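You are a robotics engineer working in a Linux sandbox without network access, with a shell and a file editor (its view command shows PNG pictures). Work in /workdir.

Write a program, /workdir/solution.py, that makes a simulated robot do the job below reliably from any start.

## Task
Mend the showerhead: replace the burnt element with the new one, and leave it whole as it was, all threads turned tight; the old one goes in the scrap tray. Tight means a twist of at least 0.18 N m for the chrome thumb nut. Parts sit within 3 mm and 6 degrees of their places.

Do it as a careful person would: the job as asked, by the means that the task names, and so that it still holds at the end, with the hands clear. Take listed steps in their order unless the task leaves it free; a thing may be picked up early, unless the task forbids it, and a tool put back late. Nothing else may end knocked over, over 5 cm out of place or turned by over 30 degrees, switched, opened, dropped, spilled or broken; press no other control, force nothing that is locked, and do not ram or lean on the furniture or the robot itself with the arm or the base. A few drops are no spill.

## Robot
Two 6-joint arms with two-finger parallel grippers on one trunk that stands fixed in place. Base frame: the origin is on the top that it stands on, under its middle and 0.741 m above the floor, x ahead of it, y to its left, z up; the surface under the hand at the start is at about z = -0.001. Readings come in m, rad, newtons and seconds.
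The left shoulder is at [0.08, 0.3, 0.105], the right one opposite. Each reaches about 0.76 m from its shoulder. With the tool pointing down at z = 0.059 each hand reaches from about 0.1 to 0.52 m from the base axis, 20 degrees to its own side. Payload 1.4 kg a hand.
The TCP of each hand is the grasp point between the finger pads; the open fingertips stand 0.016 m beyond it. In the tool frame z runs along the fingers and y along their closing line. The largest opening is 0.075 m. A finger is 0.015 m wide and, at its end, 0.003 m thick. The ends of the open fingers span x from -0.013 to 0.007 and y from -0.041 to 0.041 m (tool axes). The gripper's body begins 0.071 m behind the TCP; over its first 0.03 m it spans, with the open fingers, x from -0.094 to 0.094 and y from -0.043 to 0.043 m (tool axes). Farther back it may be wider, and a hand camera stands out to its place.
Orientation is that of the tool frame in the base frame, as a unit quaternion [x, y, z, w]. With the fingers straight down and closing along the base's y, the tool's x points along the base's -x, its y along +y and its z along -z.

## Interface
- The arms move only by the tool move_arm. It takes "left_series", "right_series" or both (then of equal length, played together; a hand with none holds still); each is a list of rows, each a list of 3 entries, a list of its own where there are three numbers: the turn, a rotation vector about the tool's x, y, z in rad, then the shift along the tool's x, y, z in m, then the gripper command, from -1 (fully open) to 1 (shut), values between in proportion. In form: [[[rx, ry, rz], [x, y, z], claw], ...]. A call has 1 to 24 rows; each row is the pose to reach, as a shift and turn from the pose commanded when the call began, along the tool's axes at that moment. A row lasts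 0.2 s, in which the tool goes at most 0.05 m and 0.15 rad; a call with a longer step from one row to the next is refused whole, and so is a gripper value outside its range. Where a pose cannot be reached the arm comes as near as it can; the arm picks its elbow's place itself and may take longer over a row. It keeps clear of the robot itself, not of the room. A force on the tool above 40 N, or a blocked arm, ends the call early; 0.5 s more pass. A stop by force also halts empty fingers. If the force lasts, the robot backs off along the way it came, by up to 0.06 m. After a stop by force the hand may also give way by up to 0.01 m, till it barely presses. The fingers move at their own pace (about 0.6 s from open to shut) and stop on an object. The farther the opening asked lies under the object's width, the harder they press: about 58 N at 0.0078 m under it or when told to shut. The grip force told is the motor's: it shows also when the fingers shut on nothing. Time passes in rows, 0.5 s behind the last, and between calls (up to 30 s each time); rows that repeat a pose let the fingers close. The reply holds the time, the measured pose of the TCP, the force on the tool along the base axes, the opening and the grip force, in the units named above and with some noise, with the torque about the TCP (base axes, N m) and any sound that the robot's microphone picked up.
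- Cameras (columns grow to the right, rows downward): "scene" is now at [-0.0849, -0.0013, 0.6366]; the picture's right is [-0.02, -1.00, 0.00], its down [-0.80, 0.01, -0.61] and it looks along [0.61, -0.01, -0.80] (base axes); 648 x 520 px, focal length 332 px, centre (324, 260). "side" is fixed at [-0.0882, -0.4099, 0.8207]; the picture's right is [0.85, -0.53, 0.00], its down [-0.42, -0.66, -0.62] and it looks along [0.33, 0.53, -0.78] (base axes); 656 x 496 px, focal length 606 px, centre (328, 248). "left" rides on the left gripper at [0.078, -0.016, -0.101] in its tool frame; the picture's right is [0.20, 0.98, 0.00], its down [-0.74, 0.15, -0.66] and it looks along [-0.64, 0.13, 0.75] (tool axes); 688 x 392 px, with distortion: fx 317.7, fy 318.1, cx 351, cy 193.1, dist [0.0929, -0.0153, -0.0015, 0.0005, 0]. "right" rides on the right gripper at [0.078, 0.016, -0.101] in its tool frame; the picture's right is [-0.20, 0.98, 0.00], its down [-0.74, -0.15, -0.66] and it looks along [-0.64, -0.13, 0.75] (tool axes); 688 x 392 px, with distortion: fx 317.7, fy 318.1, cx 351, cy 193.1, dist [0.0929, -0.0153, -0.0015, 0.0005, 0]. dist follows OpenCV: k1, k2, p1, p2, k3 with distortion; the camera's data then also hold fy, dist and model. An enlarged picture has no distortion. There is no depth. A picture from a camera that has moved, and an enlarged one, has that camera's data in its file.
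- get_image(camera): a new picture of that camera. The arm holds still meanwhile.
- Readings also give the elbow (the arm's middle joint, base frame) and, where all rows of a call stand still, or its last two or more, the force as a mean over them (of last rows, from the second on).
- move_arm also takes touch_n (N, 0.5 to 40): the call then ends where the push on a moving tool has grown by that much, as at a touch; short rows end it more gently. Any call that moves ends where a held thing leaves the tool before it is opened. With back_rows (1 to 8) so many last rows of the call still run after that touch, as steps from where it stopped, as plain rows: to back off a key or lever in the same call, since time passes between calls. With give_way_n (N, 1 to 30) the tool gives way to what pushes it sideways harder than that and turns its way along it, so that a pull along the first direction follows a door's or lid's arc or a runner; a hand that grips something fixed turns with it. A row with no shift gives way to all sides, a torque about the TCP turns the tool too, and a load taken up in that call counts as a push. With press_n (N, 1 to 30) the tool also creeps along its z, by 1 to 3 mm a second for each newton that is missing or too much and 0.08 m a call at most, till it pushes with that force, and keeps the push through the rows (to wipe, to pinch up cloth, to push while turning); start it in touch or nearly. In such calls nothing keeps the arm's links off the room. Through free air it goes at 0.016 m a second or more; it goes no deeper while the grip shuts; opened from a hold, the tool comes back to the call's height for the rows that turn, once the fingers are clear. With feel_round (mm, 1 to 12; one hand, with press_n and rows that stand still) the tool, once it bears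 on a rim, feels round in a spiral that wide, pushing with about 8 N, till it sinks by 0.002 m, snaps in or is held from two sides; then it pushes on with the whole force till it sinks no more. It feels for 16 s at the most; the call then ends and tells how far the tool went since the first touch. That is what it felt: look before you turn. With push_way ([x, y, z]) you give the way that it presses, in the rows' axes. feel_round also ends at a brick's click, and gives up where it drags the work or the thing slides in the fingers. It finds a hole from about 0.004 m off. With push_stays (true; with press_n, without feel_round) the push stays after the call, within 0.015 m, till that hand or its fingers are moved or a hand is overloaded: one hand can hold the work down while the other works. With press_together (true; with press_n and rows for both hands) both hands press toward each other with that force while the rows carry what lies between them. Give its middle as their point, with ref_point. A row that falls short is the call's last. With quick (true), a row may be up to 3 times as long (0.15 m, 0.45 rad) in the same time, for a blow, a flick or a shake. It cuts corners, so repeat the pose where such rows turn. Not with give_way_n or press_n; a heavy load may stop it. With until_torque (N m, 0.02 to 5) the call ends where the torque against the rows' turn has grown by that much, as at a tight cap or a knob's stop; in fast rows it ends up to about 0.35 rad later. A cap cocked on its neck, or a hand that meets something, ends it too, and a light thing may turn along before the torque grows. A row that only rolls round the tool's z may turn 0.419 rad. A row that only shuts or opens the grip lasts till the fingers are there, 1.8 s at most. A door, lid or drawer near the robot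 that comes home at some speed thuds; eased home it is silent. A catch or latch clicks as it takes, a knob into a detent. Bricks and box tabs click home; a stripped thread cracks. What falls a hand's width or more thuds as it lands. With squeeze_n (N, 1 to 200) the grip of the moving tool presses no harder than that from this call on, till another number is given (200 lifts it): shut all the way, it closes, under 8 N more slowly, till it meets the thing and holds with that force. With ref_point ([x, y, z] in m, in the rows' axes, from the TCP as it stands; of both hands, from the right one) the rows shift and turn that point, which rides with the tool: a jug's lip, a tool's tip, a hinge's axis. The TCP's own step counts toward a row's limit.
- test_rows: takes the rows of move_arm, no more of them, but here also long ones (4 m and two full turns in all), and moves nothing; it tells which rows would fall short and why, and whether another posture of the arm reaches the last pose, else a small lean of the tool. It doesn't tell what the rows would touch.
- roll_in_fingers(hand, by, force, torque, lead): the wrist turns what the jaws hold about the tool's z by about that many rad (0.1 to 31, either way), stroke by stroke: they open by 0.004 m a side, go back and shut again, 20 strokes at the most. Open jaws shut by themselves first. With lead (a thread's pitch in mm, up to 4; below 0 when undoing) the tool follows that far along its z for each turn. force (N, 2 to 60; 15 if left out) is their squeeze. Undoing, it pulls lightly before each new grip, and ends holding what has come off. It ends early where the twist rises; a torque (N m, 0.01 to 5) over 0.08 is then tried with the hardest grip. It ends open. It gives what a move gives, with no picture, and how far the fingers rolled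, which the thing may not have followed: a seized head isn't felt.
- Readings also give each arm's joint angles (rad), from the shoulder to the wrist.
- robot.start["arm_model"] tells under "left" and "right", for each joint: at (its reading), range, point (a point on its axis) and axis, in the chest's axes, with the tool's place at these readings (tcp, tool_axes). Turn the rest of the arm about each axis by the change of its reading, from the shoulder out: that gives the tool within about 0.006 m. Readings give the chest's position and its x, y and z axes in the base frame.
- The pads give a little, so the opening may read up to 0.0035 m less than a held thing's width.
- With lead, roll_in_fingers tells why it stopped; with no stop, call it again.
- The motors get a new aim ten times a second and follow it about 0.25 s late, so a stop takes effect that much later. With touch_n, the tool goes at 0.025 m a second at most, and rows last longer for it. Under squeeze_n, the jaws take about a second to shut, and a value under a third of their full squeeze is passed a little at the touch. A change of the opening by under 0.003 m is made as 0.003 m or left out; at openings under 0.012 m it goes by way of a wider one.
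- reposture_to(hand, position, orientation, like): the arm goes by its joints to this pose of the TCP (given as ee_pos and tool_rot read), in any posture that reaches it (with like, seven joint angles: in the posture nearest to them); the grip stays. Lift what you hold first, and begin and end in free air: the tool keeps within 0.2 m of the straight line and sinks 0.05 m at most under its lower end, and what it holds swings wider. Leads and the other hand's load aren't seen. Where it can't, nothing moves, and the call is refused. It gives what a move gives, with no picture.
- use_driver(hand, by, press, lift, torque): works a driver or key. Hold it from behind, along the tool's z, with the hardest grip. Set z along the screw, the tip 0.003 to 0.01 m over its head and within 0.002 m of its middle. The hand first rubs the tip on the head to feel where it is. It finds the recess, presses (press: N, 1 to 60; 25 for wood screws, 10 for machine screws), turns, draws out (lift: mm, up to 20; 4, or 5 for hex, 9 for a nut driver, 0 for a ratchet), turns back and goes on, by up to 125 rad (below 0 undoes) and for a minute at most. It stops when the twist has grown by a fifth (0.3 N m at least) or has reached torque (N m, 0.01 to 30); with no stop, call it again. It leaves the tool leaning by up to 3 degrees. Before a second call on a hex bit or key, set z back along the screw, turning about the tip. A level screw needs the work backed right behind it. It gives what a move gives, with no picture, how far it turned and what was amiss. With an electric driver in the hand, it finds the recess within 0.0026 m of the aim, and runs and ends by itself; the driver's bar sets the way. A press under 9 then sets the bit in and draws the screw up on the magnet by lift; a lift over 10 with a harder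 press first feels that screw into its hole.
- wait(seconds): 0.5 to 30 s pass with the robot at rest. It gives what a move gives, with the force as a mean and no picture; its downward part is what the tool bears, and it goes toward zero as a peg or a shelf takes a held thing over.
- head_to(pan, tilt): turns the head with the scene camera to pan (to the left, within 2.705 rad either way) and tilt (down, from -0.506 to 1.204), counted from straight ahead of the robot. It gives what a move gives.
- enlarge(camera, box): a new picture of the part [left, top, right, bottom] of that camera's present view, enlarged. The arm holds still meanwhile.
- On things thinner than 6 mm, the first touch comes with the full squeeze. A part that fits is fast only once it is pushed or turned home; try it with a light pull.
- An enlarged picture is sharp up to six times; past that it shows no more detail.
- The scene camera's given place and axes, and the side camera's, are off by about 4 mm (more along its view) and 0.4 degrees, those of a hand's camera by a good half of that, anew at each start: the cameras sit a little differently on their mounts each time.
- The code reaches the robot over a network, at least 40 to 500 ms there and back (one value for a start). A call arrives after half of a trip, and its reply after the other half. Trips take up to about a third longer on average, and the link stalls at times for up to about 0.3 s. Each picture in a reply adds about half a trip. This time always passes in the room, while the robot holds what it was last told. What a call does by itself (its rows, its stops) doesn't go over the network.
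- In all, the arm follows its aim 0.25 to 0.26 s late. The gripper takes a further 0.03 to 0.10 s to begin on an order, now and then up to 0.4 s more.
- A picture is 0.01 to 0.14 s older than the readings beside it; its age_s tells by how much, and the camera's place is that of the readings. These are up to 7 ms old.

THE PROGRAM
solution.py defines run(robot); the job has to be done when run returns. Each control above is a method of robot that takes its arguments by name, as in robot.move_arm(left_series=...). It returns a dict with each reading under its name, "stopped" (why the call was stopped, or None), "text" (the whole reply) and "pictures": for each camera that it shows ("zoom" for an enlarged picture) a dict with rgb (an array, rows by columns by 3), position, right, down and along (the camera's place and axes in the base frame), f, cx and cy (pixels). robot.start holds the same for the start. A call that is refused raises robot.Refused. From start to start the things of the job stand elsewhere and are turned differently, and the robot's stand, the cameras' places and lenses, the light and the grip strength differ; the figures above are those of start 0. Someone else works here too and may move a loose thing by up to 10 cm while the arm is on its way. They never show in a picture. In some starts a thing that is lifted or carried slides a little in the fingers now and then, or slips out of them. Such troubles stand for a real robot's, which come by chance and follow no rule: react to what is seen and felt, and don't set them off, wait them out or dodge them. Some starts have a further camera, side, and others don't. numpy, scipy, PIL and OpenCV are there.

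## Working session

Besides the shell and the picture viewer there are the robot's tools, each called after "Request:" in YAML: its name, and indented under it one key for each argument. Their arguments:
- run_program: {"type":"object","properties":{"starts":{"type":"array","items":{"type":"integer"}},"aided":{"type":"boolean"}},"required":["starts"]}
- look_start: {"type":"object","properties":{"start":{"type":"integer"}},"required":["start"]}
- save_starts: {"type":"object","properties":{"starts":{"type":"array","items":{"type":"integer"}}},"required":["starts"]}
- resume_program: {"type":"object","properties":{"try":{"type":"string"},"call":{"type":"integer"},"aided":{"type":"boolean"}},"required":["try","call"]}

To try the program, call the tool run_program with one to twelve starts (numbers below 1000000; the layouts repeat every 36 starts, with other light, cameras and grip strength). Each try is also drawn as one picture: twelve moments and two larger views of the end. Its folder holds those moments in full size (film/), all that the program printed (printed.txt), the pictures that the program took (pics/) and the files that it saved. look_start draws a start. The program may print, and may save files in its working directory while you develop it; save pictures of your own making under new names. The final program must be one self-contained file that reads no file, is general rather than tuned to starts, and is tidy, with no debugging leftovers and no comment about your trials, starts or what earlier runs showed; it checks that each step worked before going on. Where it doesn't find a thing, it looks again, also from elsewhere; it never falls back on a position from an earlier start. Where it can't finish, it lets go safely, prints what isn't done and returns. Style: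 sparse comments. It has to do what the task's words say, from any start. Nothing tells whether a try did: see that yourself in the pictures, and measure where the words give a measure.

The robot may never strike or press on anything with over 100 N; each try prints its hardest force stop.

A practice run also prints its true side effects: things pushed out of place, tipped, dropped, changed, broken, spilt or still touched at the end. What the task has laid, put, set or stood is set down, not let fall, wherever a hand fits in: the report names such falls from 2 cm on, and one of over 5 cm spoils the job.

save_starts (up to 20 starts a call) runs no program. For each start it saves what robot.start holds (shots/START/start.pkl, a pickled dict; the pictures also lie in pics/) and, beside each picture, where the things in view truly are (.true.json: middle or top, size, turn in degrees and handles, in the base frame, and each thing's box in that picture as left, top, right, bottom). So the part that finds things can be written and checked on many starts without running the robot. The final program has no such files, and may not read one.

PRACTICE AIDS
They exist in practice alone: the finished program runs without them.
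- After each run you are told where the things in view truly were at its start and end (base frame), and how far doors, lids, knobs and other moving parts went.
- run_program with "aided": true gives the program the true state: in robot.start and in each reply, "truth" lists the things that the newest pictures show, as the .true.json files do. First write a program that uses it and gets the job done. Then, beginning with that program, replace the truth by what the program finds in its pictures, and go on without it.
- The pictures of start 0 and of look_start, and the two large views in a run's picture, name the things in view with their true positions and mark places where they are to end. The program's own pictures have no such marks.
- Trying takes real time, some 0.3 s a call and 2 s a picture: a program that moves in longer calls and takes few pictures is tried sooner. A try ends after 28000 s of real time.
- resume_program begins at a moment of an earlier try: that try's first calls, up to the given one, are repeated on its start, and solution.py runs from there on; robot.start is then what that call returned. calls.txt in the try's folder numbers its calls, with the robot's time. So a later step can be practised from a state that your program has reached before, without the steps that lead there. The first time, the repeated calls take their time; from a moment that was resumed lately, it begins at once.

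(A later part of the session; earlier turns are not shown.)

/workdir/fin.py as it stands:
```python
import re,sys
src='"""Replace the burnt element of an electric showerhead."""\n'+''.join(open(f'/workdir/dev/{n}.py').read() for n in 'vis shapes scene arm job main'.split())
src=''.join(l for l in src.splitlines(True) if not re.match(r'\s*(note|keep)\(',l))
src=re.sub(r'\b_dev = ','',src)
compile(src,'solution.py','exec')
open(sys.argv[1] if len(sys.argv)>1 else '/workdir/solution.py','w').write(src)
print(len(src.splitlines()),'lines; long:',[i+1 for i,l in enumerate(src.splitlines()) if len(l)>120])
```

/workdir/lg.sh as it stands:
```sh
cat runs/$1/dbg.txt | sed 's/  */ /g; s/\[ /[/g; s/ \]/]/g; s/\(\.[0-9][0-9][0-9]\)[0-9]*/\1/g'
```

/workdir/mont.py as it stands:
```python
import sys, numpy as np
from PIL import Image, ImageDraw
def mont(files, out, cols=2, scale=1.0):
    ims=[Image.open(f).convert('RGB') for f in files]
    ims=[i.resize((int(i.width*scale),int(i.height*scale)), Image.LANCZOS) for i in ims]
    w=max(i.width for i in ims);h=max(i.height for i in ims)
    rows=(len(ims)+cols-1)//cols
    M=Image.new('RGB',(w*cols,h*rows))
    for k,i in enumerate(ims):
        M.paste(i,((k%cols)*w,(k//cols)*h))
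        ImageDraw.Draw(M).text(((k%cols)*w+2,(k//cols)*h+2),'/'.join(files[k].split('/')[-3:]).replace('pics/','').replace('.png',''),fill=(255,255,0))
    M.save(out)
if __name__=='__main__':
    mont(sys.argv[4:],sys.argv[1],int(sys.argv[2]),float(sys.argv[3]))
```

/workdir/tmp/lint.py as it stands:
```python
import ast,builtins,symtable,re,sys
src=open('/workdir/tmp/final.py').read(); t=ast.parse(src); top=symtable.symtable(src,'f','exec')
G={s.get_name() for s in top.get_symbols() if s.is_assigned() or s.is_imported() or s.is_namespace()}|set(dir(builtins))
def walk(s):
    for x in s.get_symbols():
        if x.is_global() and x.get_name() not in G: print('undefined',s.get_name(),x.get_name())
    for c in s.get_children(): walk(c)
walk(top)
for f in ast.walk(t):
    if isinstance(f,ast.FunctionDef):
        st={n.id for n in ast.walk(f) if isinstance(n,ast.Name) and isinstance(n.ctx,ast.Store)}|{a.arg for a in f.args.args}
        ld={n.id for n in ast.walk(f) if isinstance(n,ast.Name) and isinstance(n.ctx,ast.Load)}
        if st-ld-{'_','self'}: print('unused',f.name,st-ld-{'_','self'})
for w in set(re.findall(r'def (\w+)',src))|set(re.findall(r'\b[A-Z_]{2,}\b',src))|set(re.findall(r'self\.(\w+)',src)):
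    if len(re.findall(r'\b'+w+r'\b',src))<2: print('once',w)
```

View /workdir/runs/050_start22/film.png

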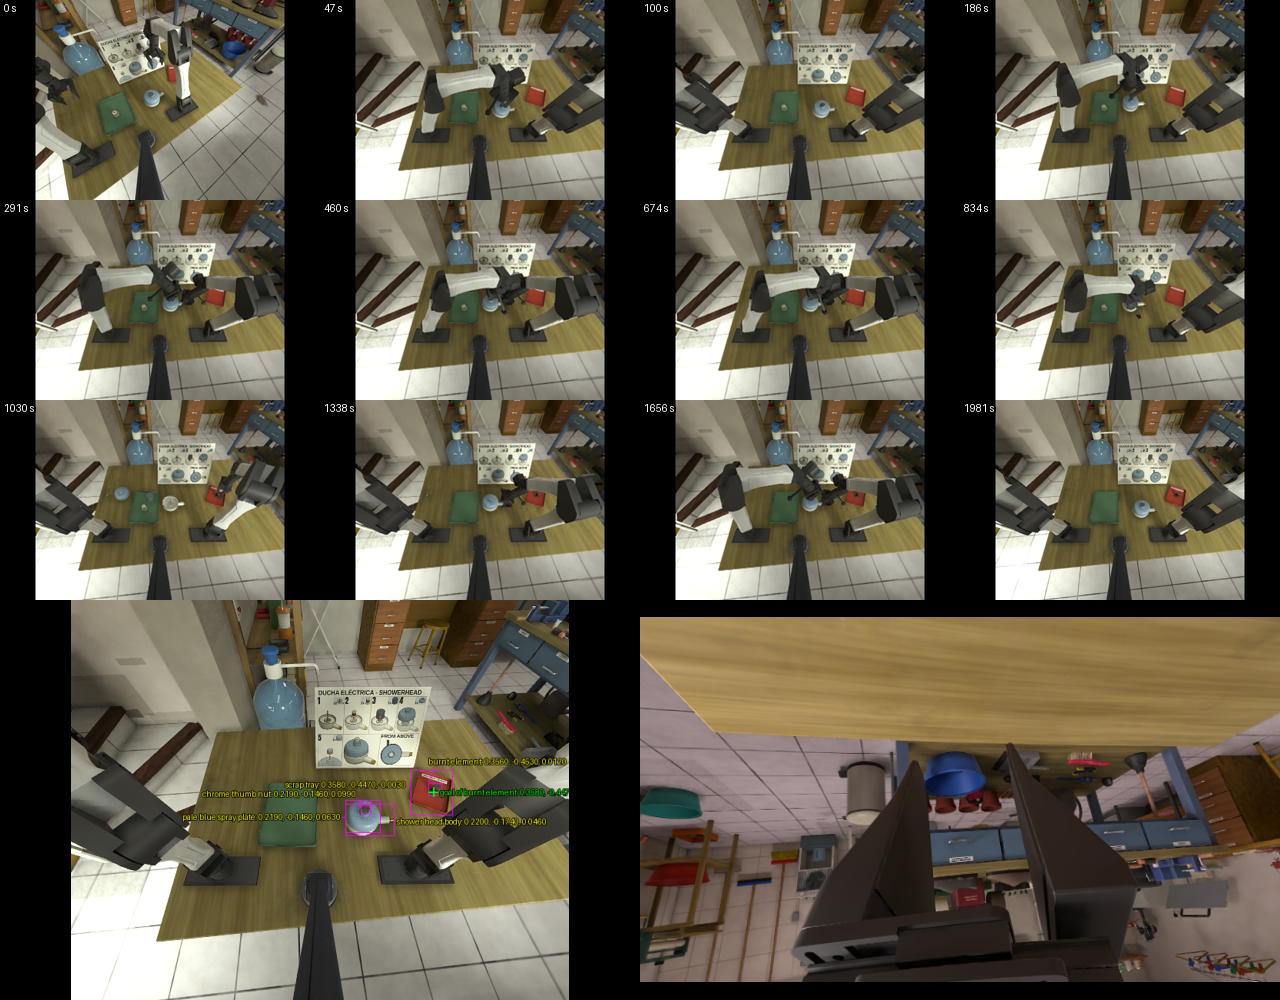

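```bash
cd /workdir; sed -n '/def screw_down/,/# The steps/p' dev/job.py | grep note; for d in runs/050_start* runs/043_start*; do echo "$d $(sed -n '/fitting the thumb nut/,$p' $d/dbg.txt | grep -E '^ *(screw|stroke|in )' | sed 's/.*Tz=\([-0-9.]*\).*/\1/' | tr '\n' ' ')"; done; ./lg.sh 050_start22 | tail -45 | cut -c1-170 | head -24
```

```text
                note('  on', st(self.left), tr('nut', 'body'))
runs/050_start22 
runs/050_start24 
runs/043_start12 
runs/043_start13 
runs/043_start15 
runs/043_start17 
runs/043_start2 
runs/043_start3 
runs/043_start36 
runs/043_start37 
runs/043_start42 
runs/043_start43 
runs/043_start45 
runs/043_start8 
 on #882 miss=[0.9 -0.1 -2.6] F=[0.5 -0.9 -0.3] Tz=0.06 w=24.6 nut:[268 -75 101] y121 t0 | body:[269 -103 46] y-88 t0
pinch #886 miss=[-0.2 0.3 -2.] F=[-0.7 -0.2 0.4] Tz=-0.03 w=24.6 nut:[268 -75 101] y121 t0
 on #888 miss=[-0.2 0. -2.5] F=[0.6 -1.3 -0.4] Tz=0.03 w=24.6 nut:[268 -75 100] y24 t0 | body:[269 -103 46] y-88 t0
pinch #892 miss=[1. 0.7 -0.4] F=[-0.5 -0.6 0.4] Tz=-0.03 w=24.8 nut:[268 -75 100] y24 t0
 on #894 miss=[0.4 -1.2 -1.1] F=[-0.5 -0.2 0.1] Tz=-0.05 w=24.6 nut:[268 -75 100] y-72 t0 | body:[269 -103 46] y-88 t0
pinch #898 miss=[-0.4 0.2 0.4] F=[1.5 -1.3 0.3] Tz=-0.05 w=25.0 nut:[268 -75 100] y-72 t0
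 on #900 miss=[-0.1 -0.2 -0.3] F=[0.2 1.5 0.1] Tz=0.01 w=25.0 nut:[268 -75 100] y-169 t0 | body:[269 -103 46] y-88 t0
pinch #904 miss=[0.3 0.4 0.1] F=[-0.5 1.1 -0.3] Tz=0.05 w=24.8 nut:[268 -75 100] y-169 t0
 on #906 miss=[-0.1 -0.3 -0.9] F=[0.3 0.3 -0.1] Tz=0.05 w=24.8 nut:[268 -75 100] y94 t0 | body:[269 -103 46] y-88 t0
pinch #910 miss=[0.1 0.2 -0.7] F=[0.3 -0.1 -0.1] Tz=0.0 w=24.4 nut:[268 -75 100] y93 t0
 on #912 miss=[0.2 -0.7 -1.4] F=[1.5 -0.1 -0.5] Tz=0.0 w=24.4 nut:[268 -75 99] y-4 t0 | body:[269 -103 46] y-88 t0
inspect [261.4 -71.8 -6.4] [0.4 -0.3] 0.73 thumb nut 0.3 0.64 nut:[268 -75 99] y-4 t0
pinch #927 miss=[0.1 0.6 -0.4] F=[0.7 -2.2 1.2] Tz=0.02 w=24.4 nut:[268 -75 99] y-4 t0
STOP 929 stopped in row 6 (left hand): the torque grew by the amount asked; the commanded pose is now the measured one [0.254, -0.085, 0.121] [0.272, -0.167, 0.022]
 on #929 miss=[0. 0. 0.] F=[-0.1 3.9 -0.3] Tz=-0.33 w=24.4 nut:[268 -75 99] y-34 t0 | body:[269 -103 46] y-88 t0
inspect [262.6 -70.8 -6.5] [0.5 -0.4] 0.75 thumb nut 0.3 0.6 nut:[268 -75 99] y-33 t0
pinch #948 miss=[-0.2 0.5 3.8] F=[-0.4 3.3 -0.3] Tz=0.03 w=24.8 nut:[268 -75 99] y-33 t0
 tw 0.15 2.9 24.8 52.0
 tw 0.25 4.0 24.8 49.0
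 tw 0.23 4.0 24.8 45.0
 tw 0.29 3.7 25.0 44.0
 tw 0.11 3.5 24.8 44.0
 tw 0.09 3.3 24.6 44.0
 tw 0.14 3.3 24.400 44.0
```

```bash
cd /workdir && ls runs | head -8; ls runs/00[0-3]*/pics | head -40
```

```text
002_start0
003_start0
004_start0
005_start0
006_start0
006_start1
007_start0
007_start6
runs/002_start0/pics:
000_left.json
000_left.png
000_right.json
000_right.png
000_scene.json
000_scene.png
000_side.json
000_side.png
001_zoom.json
001_zoom.png
002_zoom.json
002_zoom.png
003_zoom.json
003_zoom.png
004_zoom.json
004_zoom.png
005_zoom.json
005_zoom.png
006_zoom.json
006_zoom.png
007_zoom.json
007_zoom.png

runs/003_start0/pics:
000_left.json
000_left.png
000_right.json
000_right.png
000_scene.json
000_scene.png
000_side.json
000_side.png
011_left.json
011_left.png
012_right.json
012_right.png
013_scene.json
013_scene.png
014_side.json
```

```bash
cd /workdir && for d in runs/050_start* runs/043_start*; do echo "${d:5} $(grep -E '^ *on #' $d/dbg.txt | sed 's/.*Tz=\([-0-9.]*\).*/\1/' | tail -14| tr '\n' ' ')"; done; python mont.py tmp/a.png 4 0.5 runs/002_start0/pics/00[1-7]_zoom.png
```

```text
050_start22 0.01 0.03 -0.01 0.01 0.07 0.01 0.06 0.06 0.03 -0.05 0.01 0.05 0.0 -0.33 
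050_start24 0.01 0.05 0.05 -0.02 -0.01 0.06 -0.01 0.03 0.0 0.0 0.05 0.0 -0.01 -0.25 
043_start12 0.03 0.0 0.03 0.01 0.02 0.02 0.06 0.02 0.02 0.01 -0.03 0.03 0.03 0.05 
043_start13 0.01 0.03 0.01 0.01 0.02 0.02 0.0 -0.06 0.03 -0.01 -0.01 -0.01 0.01 -0.12 
043_start15 -0.01 0.03 0.01 0.01 0.05 0.03 0.02 0.05 0.06 -0.02 0.0 0.0 0.03 -0.28 
043_start17 0.03 0.01 0.03 0.06 0.03 0.03 -0.05 0.01 0.0 0.04 0.01 -0.02 0.04 -0.25 
043_start2 -0.01 -0.02 -0.03 0.01 0.0 0.01 0.03 -0.01 0.04 -0.04 0.0 0.02 0.07 0.03 
043_start3 0.05 0.01 0.03 -0.05 0.04 0.02 0.06 0.0 -0.03 0.0 -0.02 0.05 0.01 -0.2 
043_start36 -0.02 0.03 0.0 -0.02 -0.06 0.03 0.01 0.05 -0.08 0.02 0.0 0.02 0.07 -0.25 
043_start37 0.01 0.02 -0.02 0.03 0.03 -0.02 0.0 0.0 0.03 0.04 -0.01 -0.03 0.02 -0.13 
043_start42 0.03 0.04 0.05 0.01 -0.01 0.07 0.01 0.0 -0.02 0.02 0.06 0.03 0.02 -0.31 
043_start43 -0.02 0.02 0.01 0.04 0.01 0.0 0.03 0.05 0.03 0.08 0.02 -0.02 0.02 0.04 
043_start45 -0.01 0.01 0.01 0.02 0.0 0.0 0.0 0.05 0.02 -0.01 0.01 0.02 0.03 -0.03 
043_start8 -0.04 0.01 0.02 -0.01 0.02 0.01 0.01 0.03 0.02 0.0 -0.01 -0.02 -0.01 0.06 
```

View /workdir/tmp/a.png

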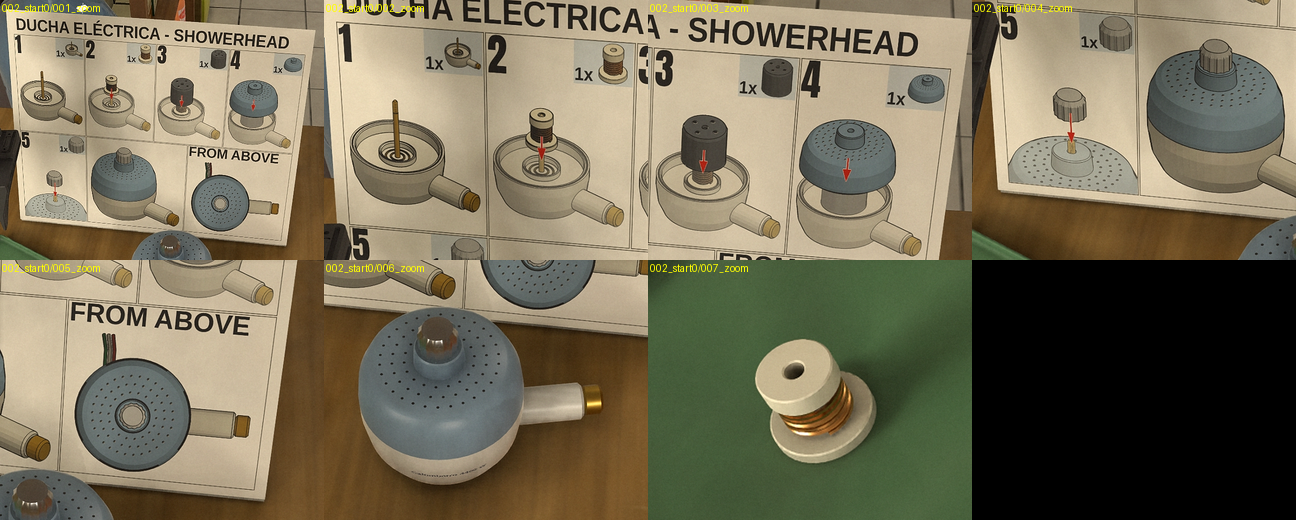

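```bash
cd /workdir && python fin.py && cp solution.py tmp/final.py && python tmp/lint.py; rm -rf dev_old7; cp -r dev dev_old7; grep -n "note(\|keep(\|truth\|TRUTH" solution.py
```

```text
1692 lines; long: []
unused edges {'spacing', 'axis', 'eye'}
once run
once INTER_AREA
once DIST_C
once TCP
```

Request:
run_program:
  starts: [58,60,40,41,46,47,30,31,32,33,34,35]
  aided: false

```text
start 58: the program ran to its end; ended at 1762 s after 1008 calls; force stops 0; side effects: none; picture: runs/051_start58/film.png
truly, at the start (base frame, m): shower head body middle [0.221, -0.174, 0.047], turned -85.0 degrees; pale blue spray plate middle [0.219, -0.146, 0.064], turned -85.0 degrees; new element middle [0.248, 0.11, 0.013], turned 33.0 degrees; chrome thumb nut middle [0.219, -0.146, 0.1], turned -85.0 degrees; scrap tray inside top [0.358, -0.447, -0.005], turned -116.0 degrees; shower head leaflet middle [0.578, -0.198, 0.124], turned -90.0 degrees; scrap tray middle [0.358, -0.447, -0.002], turned -116.0 degrees; shower parts tray middle [0.265, 0.105, -0.002], turned -91.0 degrees
truly, at the end (base frame, m): shower head body middle [0.221, -0.173, 0.047], turned -91.0 degrees; pale blue spray plate middle [0.221, -0.145, 0.064], turned -127.0 degrees; new element middle [0.221, -0.145, 0.05], turned 80.0 degrees; chrome thumb nut middle [0.221, -0.145, 0.1], turned -42.0 degrees; burnt element middle [0.35, -0.45, 0.013], turned -164.0 degrees; scrap tray inside top [0.358, -0.447, -0.005], turned -116.0 degrees; scrap tray middle [0.358, -0.447, -0.002], turned -116.0 degrees
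The showerhead is mended; its thumb nut was tightened with 0.32 N m.

start 60: the program ran to its end; ended at 1621 s after 1062 calls; force stops 0; side effects: none; picture: runs/051_start60/film.png
truly, at the start (base frame, m): shower head body middle [0.31, -0.21, 0.05], turned -80.0 degrees; pale blue spray plate middle [0.305, -0.183, 0.067], turned -80.0 degrees; new element middle [0.209, 0.05, 0.016], turned 37.0 degrees; chrome thumb nut middle [0.305, -0.183, 0.103], turned -80.0 degrees; scrap tray inside top [0.263, -0.432, -0.002], turned -110.0 degrees; shower head leaflet middle [0.552, -0.21, 0.127], turned -88.0 degrees; scrap tray middle [0.263, -0.432, 0.001], turned -110.0 degrees; shower parts tray middle [0.188, 0.107, 0.001], turned -80.0 degrees
truly, at the end (base frame, m): shower head body middle [0.309, -0.211, 0.05], turned -82.0 degrees; pale blue spray plate middle [0.305, -0.184, 0.067], turned -67.0 degrees; new element middle [0.305, -0.183, 0.053], turned 107.0 degrees; chrome thumb nut middle [0.305, -0.183, 0.103], turned -43.0 degrees; burnt element middle [0.264, -0.435, 0.016], turned -175.0 degrees; scrap tray inside top [0.263, -0.432, -0.002], turned -110.0 degrees; scrap tray middle [0.263, -0.432, 0.001], turned -110.0 degrees
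The showerhead is mended; its thumb nut was tightened with 0.30 N m.

start 40: the program ran to its end; ended at 1565 s after 1026 calls; force stops 0; side effects: none; picture: runs/051_start40/film.png
truly, at the start (base frame, m): shower head body middle [0.322, -0.084, 0.046], turned -135.0 degrees; pale blue spray plate middle [0.342, -0.065, 0.064], turned -135.0 degrees; new element middle [0.237, 0.163, 0.013], turned 62.0 degrees; chrome thumb nut middle [0.342, -0.065, 0.1], turned -135.0 degrees; scrap tray inside top [0.274, -0.292, -0.005], turned -96.0 degrees; scrap tray middle [0.274, -0.292, -0.003], turned -96.0 degrees; shower parts tray middle [0.277, 0.16, -0.003], turned -97.0 degrees; shower head leaflet middle [0.571, -0.001, 0.123], turned -82.0 degrees
truly, at the end (base frame, m): shower head body middle [0.332, -0.078, 0.046], turned -135.0 degrees; pale blue spray plate middle [0.352, -0.058, 0.064], turned 170.0 degrees; chrome thumb nut middle [0.352, -0.059, 0.1], turned -68.0 degrees; burnt element middle [0.275, -0.293, 0.013], turned -158.0 degrees; scrap tray inside top [0.274, -0.292, -0.005], turned -96.0 degrees; scrap tray middle [0.274, -0.292, -0.003], turned -96.0 degrees; shower parts tray middle [0.277, 0.16, -0.003], turned -97.0 degrees
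The showerhead is mended; its thumb nut was tightened with 0.34 N m.

start 41: the program ran to its end; ended at 1519 s after 920 calls; force stops 0; side effects: none; picture: runs/051_start41/film.png
truly, at the start (base frame, m): shower head body middle [0.213, -0.086, 0.054], turned -87.0 degrees; pale blue spray plate middle [0.212, -0.058, 0.071], turned -87.0 degrees; new element middle [0.253, 0.13, 0.02], turned 15.0 degrees; chrome thumb nut middle [0.212, -0.058, 0.107], turned -87.0 degrees; scrap tray inside top [0.238, -0.319, 0.002], turned -82.0 degrees; scrap tray middle [0.238, -0.319, 0.005], turned -82.0 degrees; shower parts tray middle [0.276, 0.16, 0.005], turned -112.0 degrees; shower head leaflet middle [0.555, -0.073, 0.131], turned -87.0 degrees
truly, at the end (base frame, m): shower head body middle [0.213, -0.083, 0.054], turned -91.0 degrees; pale blue spray plate middle [0.213, -0.055, 0.071], turned -83.0 degrees; chrome thumb nut middle [0.214, -0.055, 0.107], turned -2.0 degrees; burnt element middle [0.276, -0.33, 0.02], turned -159.0 degrees; scrap tray inside top [0.238, -0.319, 0.002], turned -82.0 degrees; scrap tray middle [0.238, -0.319, 0.005], turned -82.0 degrees; shower parts tray middle [0.276, 0.16, 0.005], turned -112.0 degrees
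The showerhead is mended; its thumb nut was tightened with 0.37 N m.

start 46: the program ran to its end; ended at 1295 s after 829 calls; force stops 0; side effects: none; picture: runs/051_start46/film.png
truly, at the start (base frame, m): shower head body middle [0.319, 0.07, 0.051], turned -120.0 degrees; pale blue spray plate middle [0.333, 0.095, 0.069], turned -120.0 degrees; new element middle [0.229, 0.32, 0.018], turned -166.0 degrees; chrome thumb nut middle [0.333, 0.095, 0.105], turned -120.0 degrees; scrap tray inside top [0.244, -0.21, 0.0], turned -95.0 degrees; shower parts tray middle [0.291, 0.297, 0.002], turned -92.0 degrees; scrap tray middle [0.244, -0.21, 0.002], turned -95.0 degrees; shower head leaflet middle [0.525, 0.078, 0.128], turned -92.0 degrees
truly, at the end (base frame, m): shower head body middle [0.328, 0.069, 0.051], turned -120.0 degrees; pale blue spray plate middle [0.342, 0.094, 0.069], turned -120.0 degrees; new element middle [0.342, 0.093, 0.054], turned 128.0 degrees; chrome thumb nut middle [0.342, 0.093, 0.105], turned -143.0 degrees; burnt element middle [0.272, -0.209, 0.018], turned -157.0 degrees; scrap tray inside top [0.244, -0.21, 0.0], turned -95.0 degrees; shower parts tray middle [0.291, 0.297, 0.002], turned -92.0 degrees; scrap tray middle [0.244, -0.21, 0.002], turned -95.0 degrees
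The showerhead is mended; its thumb nut was tightened with 0.37 N m.

start 47: the program ran to its end; ended at 1371 s after 885 calls; force stops 0; side effects: none; picture: runs/051_start47/film.png
truly, at the start (base frame, m): shower head body middle [0.31, -0.061, 0.046], turned -66.0 degrees; pale blue spray plate middle [0.298, -0.036, 0.063], turned -66.0 degrees; new element middle [0.252, 0.171, 0.012], turned 68.0 degrees; chrome thumb nut middle [0.298, -0.036, 0.099], turned -66.0 degrees; scrap tray inside top [0.313, -0.308, -0.006], turned -88.0 degrees; scrap tray middle [0.313, -0.308, -0.003], turned -88.0 degrees; shower parts tray middle [0.287, 0.205, -0.003], turned -83.0 degrees; shower head leaflet middle [0.56, -0.008, 0.123], turned -95.0 degrees
truly, at the end (base frame, m): shower head body middle [0.317, -0.058, 0.046], turned -66.0 degrees; pale blue spray plate middle [0.306, -0.032, 0.063], turned -83.0 degrees; new element middle [0.305, -0.032, 0.049], turned 110.0 degrees; chrome thumb nut middle [0.305, -0.032, 0.099], turned -70.0 degrees; burnt element middle [0.302, -0.326, 0.012], turned -150.0 degrees; scrap tray inside top [0.313, -0.308, -0.006], turned -88.0 degrees; scrap tray middle [0.313, -0.308, -0.003], turned -88.0 degrees; shower parts tray middle [0.287, 0.205, -0.003], turned -83.0 degrees
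The showerhead is mended; its thumb nut was tightened with 0.39 N m.

start 30: the program ran to its end; ended at 1530 s after 950 calls; force stops 0; side effects: none; picture: runs/051_start30/film.png
truly, at the start (base frame, m): shower head body middle [0.362, -0.068, 0.048], turned -71.0 degrees; pale blue spray plate middle [0.352, -0.042, 0.066], turned -71.0 degrees; new element middle [0.3, 0.213, 0.015], turned -177.0 degrees; chrome thumb nut middle [0.352, -0.042, 0.102], turned -71.0 degrees; scrap tray inside top [0.254, -0.279, -0.003], turned -91.0 degrees; shower parts tray middle [0.339, 0.21, -0.001], turned -96.0 degrees; scrap tray middle [0.254, -0.279, -0.001], turned -91.0 degrees; shower head leaflet middle [0.596, -0.009, 0.125], turned -90.0 degrees
truly, at the end (base frame, m): shower head body middle [0.373, -0.061, 0.048], turned -72.0 degrees; pale blue spray plate middle [0.364, -0.035, 0.066], turned -82.0 degrees; chrome thumb nut middle [0.365, -0.035, 0.102], turned -31.0 degrees; burnt element middle [0.294, -0.279, 0.015], turned -121.0 degrees; scrap tray inside top [0.254, -0.279, -0.003], turned -91.0 degrees; scrap tray middle [0.254, -0.279, -0.001], turned -91.0 degrees; shower parts tray middle [0.339, 0.21, -0.001], turned -96.0 degrees
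The showerhead is mended; its thumb nut was tightened with 0.34 N m.

start 31: the program ran to its end; ended at 1314 s after 786 calls; force stops 2, the hardest at 40 N; side effects: none; picture: runs/051_start31/film.png
truly, at the start (base frame, m): shower head body middle [0.294, -0.071, 0.051], turned -120.0 degrees; pale blue spray plate middle [0.308, -0.047, 0.068], turned -120.0 degrees; new element middle [0.256, 0.204, 0.017], turned -119.0 degrees; chrome thumb nut middle [0.308, -0.047, 0.104], turned -120.0 degrees; scrap tray inside top [0.243, -0.296, -0.001], turned -94.0 degrees; scrap tray middle [0.243, -0.296, 0.002], turned -94.0 degrees; shower parts tray middle [0.271, 0.19, 0.002], turned -86.0 degrees; shower head leaflet middle [0.525, -0.099, 0.128], turned -89.0 degrees
truly, at the end (base frame, m): shower head body middle [0.306, -0.068, 0.051], turned -114.0 degrees; grey heating chamber middle [0.275, 0.249, 0.02], turned -113.0 degrees; pale blue spray plate middle [0.36, 0.389, 0.022], turned -73.0 degrees; new element middle [0.318, -0.042, 0.054], turned -133.0 degrees; chrome thumb nut middle [0.315, 0.493, 0.004], turned -66.0 degrees; burnt element middle [0.291, -0.286, 0.017], turned -157.0 degrees; scrap tray inside top [0.243, -0.296, -0.001], turned -94.0 degrees; scrap tray middle [0.243, -0.296, 0.002], turned -94.0 degrees; shower parts tray middle [0.271, 0.201, 0.002], turned -84.0 degrees
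Stopped: the fingers are hindered at the heating chamber. Not done: fitting the heating chamber, fitting the spray plate, fitting the thumb nut, turning the showerhead back, putting the showerhead back.

start 32: the program ran to its end; ended at 2032 s after 1077 calls; force stops 0; side effects: none; picture: runs/051_start32/film.png
truly, at the start (base frame, m): shower head body middle [0.245, -0.032, 0.052], turned -113.0 degrees; pale blue spray plate middle [0.256, -0.007, 0.07], turned -113.0 degrees; new element middle [0.245, 0.232, 0.019], turned -97.0 degrees; chrome thumb nut middle [0.256, -0.007, 0.106], turned -113.0 degrees; scrap tray inside top [0.252, -0.277, 0.001], turned -63.0 degrees; shower parts tray middle [0.275, 0.237, 0.003], turned -78.0 degrees; scrap tray middle [0.252, -0.277, 0.003], turned -63.0 degrees; shower head leaflet middle [0.577, -0.077, 0.129], turned -82.0 degrees
truly, at the end (base frame, m): shower head body middle [0.259, -0.03, 0.052], turned -112.0 degrees; pale blue spray plate middle [0.269, -0.004, 0.07], turned -107.0 degrees; new element middle [0.27, -0.004, 0.055], turned -126.0 degrees; chrome thumb nut middle [0.27, -0.004, 0.106], turned -123.0 degrees; burnt element middle [0.256, -0.269, 0.019], turned -151.0 degrees; scrap tray inside top [0.252, -0.277, 0.001], turned -63.0 degrees; scrap tray middle [0.252, -0.277, 0.003], turned -63.0 degrees; shower parts tray middle [0.275, 0.237, 0.003], turned -78.0 degrees
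The showerhead is mended; its thumb nut was tightened with 0.40 N m.

start 33: the program ran to its end; ended at 1314 s after 856 calls; force stops 0; side effects: none; picture: runs/051_start33/film.png
truly, at the start (base frame, m): shower head body middle [0.314, 0.074, 0.055], turned -91.0 degrees; pale blue spray plate middle [0.314, 0.102, 0.072], turned -91.0 degrees; new element middle [0.256, 0.376, 0.021], turned 23.0 degrees; chrome thumb nut middle [0.314, 0.102, 0.108], turned -91.0 degrees; scrap tray inside top [0.296, -0.143, 0.003], turned -61.0 degrees; shower head leaflet middle [0.557, 0.243, 0.132], turned -89.0 degrees; shower parts tray middle [0.269, 0.36, 0.006], turned -99.0 degrees; scrap tray middle [0.296, -0.143, 0.006], turned -61.0 degrees
truly, at the end (base frame, m): shower head body middle [0.319, 0.076, 0.055], turned -92.0 degrees; pale blue spray plate middle [0.321, 0.104, 0.072], turned -92.0 degrees; new element middle [0.32, 0.104, 0.058], turned 3.0 degrees; chrome thumb nut middle [0.311, 0.21, 0.008], turned -15.0 degrees; burnt element middle [0.275, -0.172, 0.021], turned -119.0 degrees; scrap tray inside top [0.296, -0.142, 0.003], turned -61.0 degrees; shower parts tray middle [0.269, 0.36, 0.006], turned -99.0 degrees; scrap tray middle [0.296, -0.142, 0.006], turned -61.0 degrees
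truly, parts that move: carboy pump slides from 0 (shut) to 30 (open) mm: -0 at the start, -0 to -0 on the way, -0 at the end
Stopped: the fingers are hindered at the thumb nut. Not done: fitting the thumb nut, turning the showerhead back, putting the showerhead back.

start 34: the program ran to its end; ended at 1392 s after 910 calls; force stops 0; side effects: none; picture: runs/051_start34/film.png
truly, at the start (base frame, m): shower head body middle [0.271, 0.024, 0.051], turned -135.0 degrees; pale blue spray plate middle [0.29, 0.044, 0.069], turned -135.0 degrees; new element middle [0.248, 0.342, 0.018], turned 141.0 degrees; chrome thumb nut middle [0.29, 0.044, 0.105], turned -135.0 degrees; scrap tray inside top [0.271, -0.171, 0.0], turned -95.0 degrees; shower parts tray middle [0.3, 0.314, 0.002], turned -92.0 degrees; scrap tray middle [0.271, -0.171, 0.002], turned -95.0 degrees; shower head leaflet middle [0.545, 0.029, 0.129], turned -90.0 degrees
truly, at the end (base frame, m): shower head body middle [0.28, 0.024, 0.051], turned -135.0 degrees; pale blue spray plate middle [0.3, 0.044, 0.069], turned -136.0 degrees; new element middle [0.3, 0.044, 0.054], turned 65.0 degrees; chrome thumb nut middle [0.3, 0.044, 0.105], turned -69.0 degrees; burnt element middle [0.296, -0.175, 0.018], turned -129.0 degrees; scrap tray inside top [0.271, -0.171, 0.0], turned -95.0 degrees; shower parts tray middle [0.3, 0.314, 0.002], turned -92.0 degrees; scrap tray middle [0.271, -0.171, 0.002], turned -95.0 degrees
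The showerhead is mended; its thumb nut was tightened with 0.43 N m.

start 35: the program ran to its end; ended at 1607 s after 1048 calls; force stops 0; side effects: none; picture: runs/051_start35/film.png
truly, at the start (base frame, m): shower head body middle [0.286, -0.127, 0.053], turned -50.0 degrees; pale blue spray plate middle [0.268, -0.105, 0.071], turned -50.0 degrees; new element middle [0.267, 0.071, 0.02], turned -99.0 degrees; chrome thumb nut middle [0.268, -0.105, 0.106], turned -50.0 degrees; scrap tray inside top [0.268, -0.352, 0.002], turned -63.0 degrees; scrap tray middle [0.268, -0.352, 0.004], turned -63.0 degrees; shower parts tray middle [0.272, 0.136, 0.004], turned -97.0 degrees; shower head leaflet middle [0.549, -0.039, 0.13], turned -100.0 degrees
truly, at the end (base frame, m): shower head body middle [0.286, -0.126, 0.053], turned -51.0 degrees; pale blue spray plate middle [0.269, -0.104, 0.071], turned -17.0 degrees; chrome thumb nut middle [0.269, -0.105, 0.107], turned -5.0 degrees; burnt element middle [0.287, -0.364, 0.02], turned -152.0 degrees; scrap tray inside top [0.268, -0.352, 0.002], turned -63.0 degrees; scrap tray middle [0.268, -0.352, 0.004], turned -63.0 degrees; shower parts tray middle [0.272, 0.136, 0.004], turned -97.0 degrees
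The showerhead is mended; its thumb nut was tightened with 0.34 N m.
```

```bash
cd /workdir; tail -130 runs/051_start31/calls.txt | awk '{printf "%s:%s:%s ", $1,$2,substr($4,1,4)}'; ls runs/051_start31/pics | tail -40 | tr '\n' ' '
```

```text
657:1054.3:move 658:1054.6:test 659:1057.2:move 660:1058.3:move 661:1059.4:move 662:1059.6:test 663:1059.8:test 664:1063.5:move 665:1065.4:move 666:1065.6:enla 667:1066.0:test 668:1066.2:test 669:1069.1:move 670:1070.9:move 671:1071.1:enla 672:1099.2:test 673:1104.2:move 674:1105.1:repo 675:1105.3:enla 676:1106.5:test 677:1107.9:test 678:1108.1:test 679:1109.2:move 680:1109.4:test 681:1114.9:move 682:1116.0:move 683:1116.2:test 684:1118.6:move 685:1119.7:move 686:1119.9:test 687:1122.4:move 688:1123.5:move 689:1124.6:move 690:1124.8:test 691:1125.0:test 692:1127.8:move 693:1128.0:enla 694:1128.3:test 695:1128.5:test 696:1131.4:move 697:1131.6:enla 698:1159.8:test 699:1164.9:move 700:1165.8:repo 701:1165.9:enla 702:1167.1:test 703:1168.4:test 704:1168.7:test 705:1168.9:test 706:1169.6:test 707:1169.9:test 708:1170.1:test 709:1170.3:test 710:1170.5:test 711:1170.8:test 712:1171.2:test 713:1171.4:test 714:1171.6:test 715:1171.8:test 716:1172.0:test 717:1173.1:move 718:1173.3:test 719:1178.8:move 720:1180.1:move 721:1180.3:test 722:1184.2:move 723:1186.0:move 724:1187.9:move 725:1189.8:move 726:1191.7:move 727:1193.6:move 728:1195.5:move 729:1197.3:move 730:1199.2:move 731:1201.1:move 732:1203.0:move 733:1203.2:enla 734:1203.5:test 735:1206.9:move 736:1208.1:move 737:1209.4:move 738:1209.6:test 739:1212.7:move 740:1213.8:move 741:1214.9:move 742:1215.1:test 743:1215.3:test 744:1218.6:move 745:1220.5:move 746:1220.6:enla 747:1220.9:test 748:1221.1:test 749:1224.0:move 750:1225.9:move 751:1226.1:enla 752:1253.4:test 753:1258.5:move 754:1259.4:repo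 755:1259.6:enla 756:1260.7:test 757:1262.4:test 758:1262.6:test 759:1263.7:move 760:1264.0:test 761:1269.4:move 762:1271.1:move 763:1271.3:test 764:1275.2:move 765:1277.1:move 766:1279.0:move 767:1280.9:move 768:1282.8:move 769:1284.7:move 770:1286.7:move 771:1288.5:move 772:1290.5:move 773:1292.4:move 774:1294.3:move 775:1294.5:enla 776:1294.9:test 777:1298.2:move 778:1299.5:move 779:1300.8:move 780:1300.9:test 781:1304.0:move 782:1305.1:move 783:1305.3:test 784:1310.9:move 785:1312.6:move 786:1313.5:repo 653_zoom.json 653_zoom.png 654_zoom.json 654_zoom.png 660_zoom.json 660_zoom.png 664_zoom.json 664_zoom.png 668_zoom.json 668_zoom.png 680_zoom.json 680_zoom.png 692_zoom.json 692_zoom.png 696_zoom.json 696_zoom.png 700_zoom.json 700_zoom.png 720_zoom.json 720_zoom.png 725_zoom.json 725_zoom.png 729_zoom.json 729_zoom.png 748_zoom.json 748_zoom.png 752_zoom.json 752_zoom.png 756_zoom.json 756_zoom.png 789_zoom.json 789_zoom.png 802_zoom.json 802_zoom.png 807_zoom.json 807_zoom.png 812_zoom.json 812_zoom.png 832_zoom.json 832_zoom.png 
```

View /workdir/runs/051_start31/film.png

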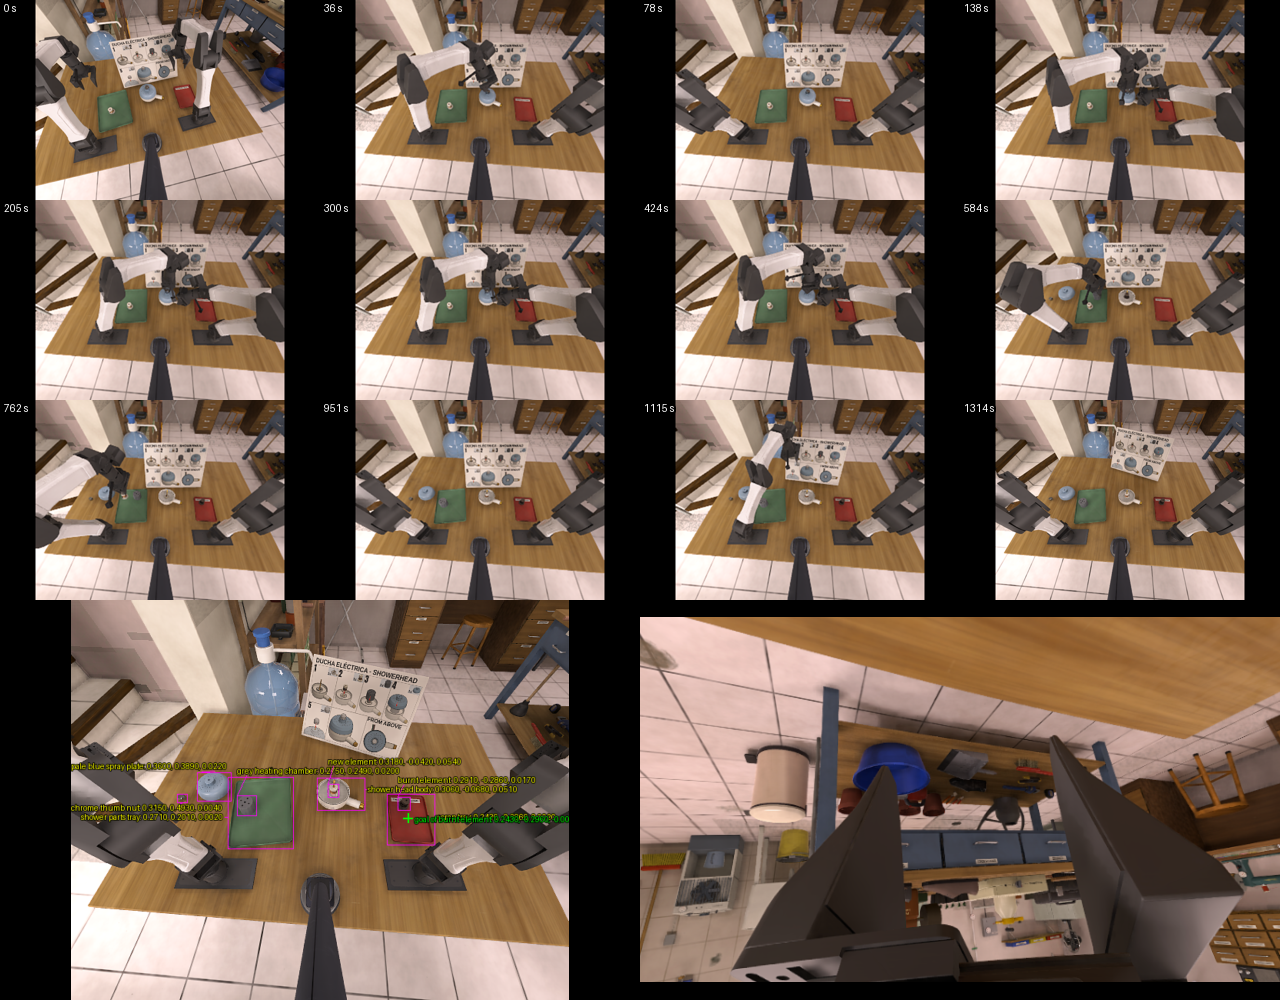

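View /workdir/runs/051_start33/film.png

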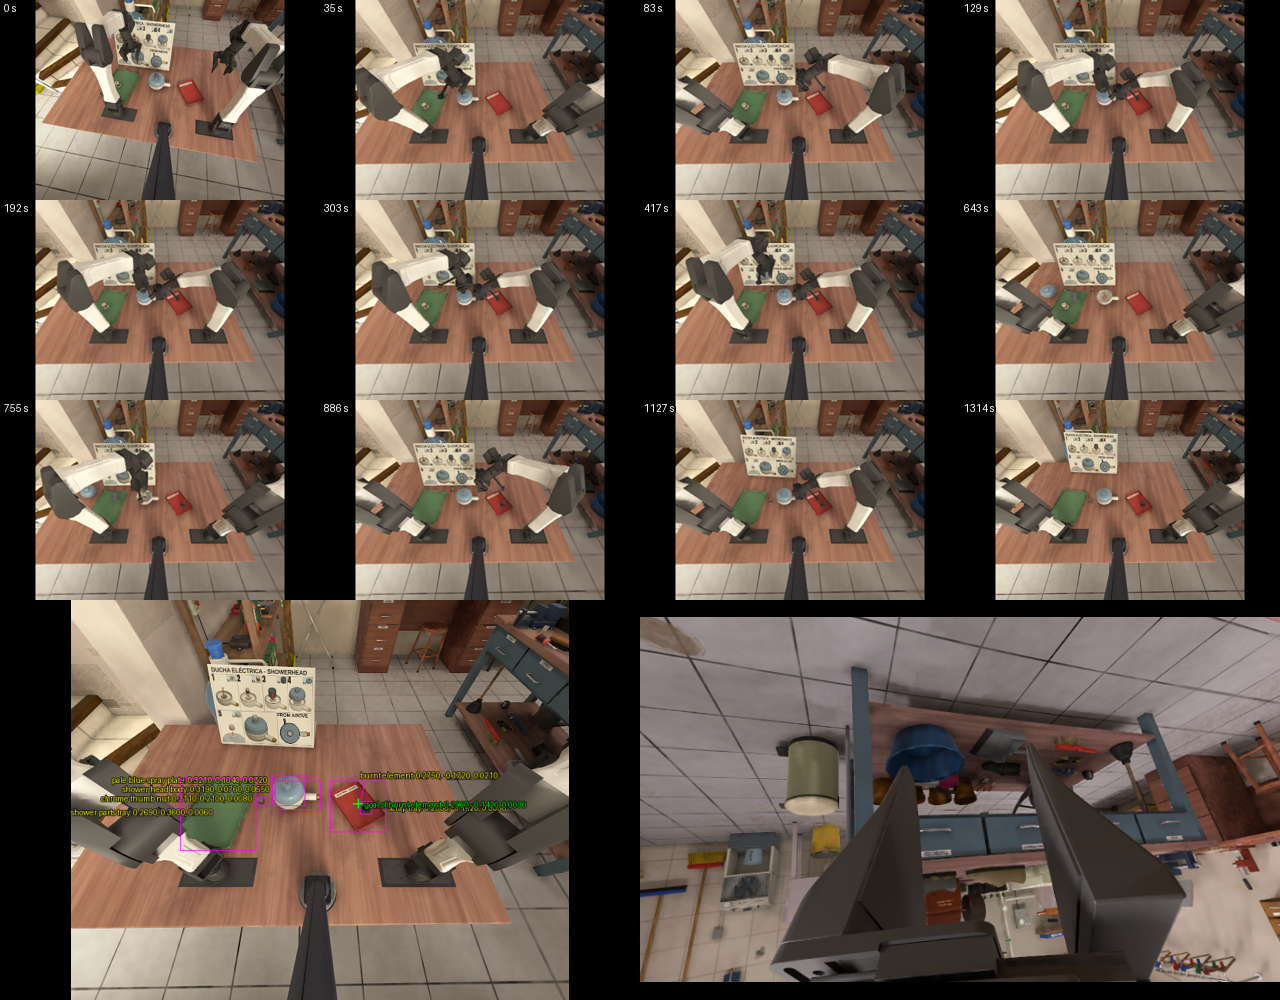

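```bash
cd /workdir && python mont.py tmp/a.png 6 0.33 $(ls runs/051_start31/pics/*.png | tail -44 | head -30) && ls runs/051_start33/pics/*.png | wc -l && python mont.py tmp/b.png 6 0.33 $(ls runs/051_start33/pics/*.png | awk -F/ '{split($4,a,"_"); if (a[1]+0>575) print}' | head -30)
```

```text
99
```

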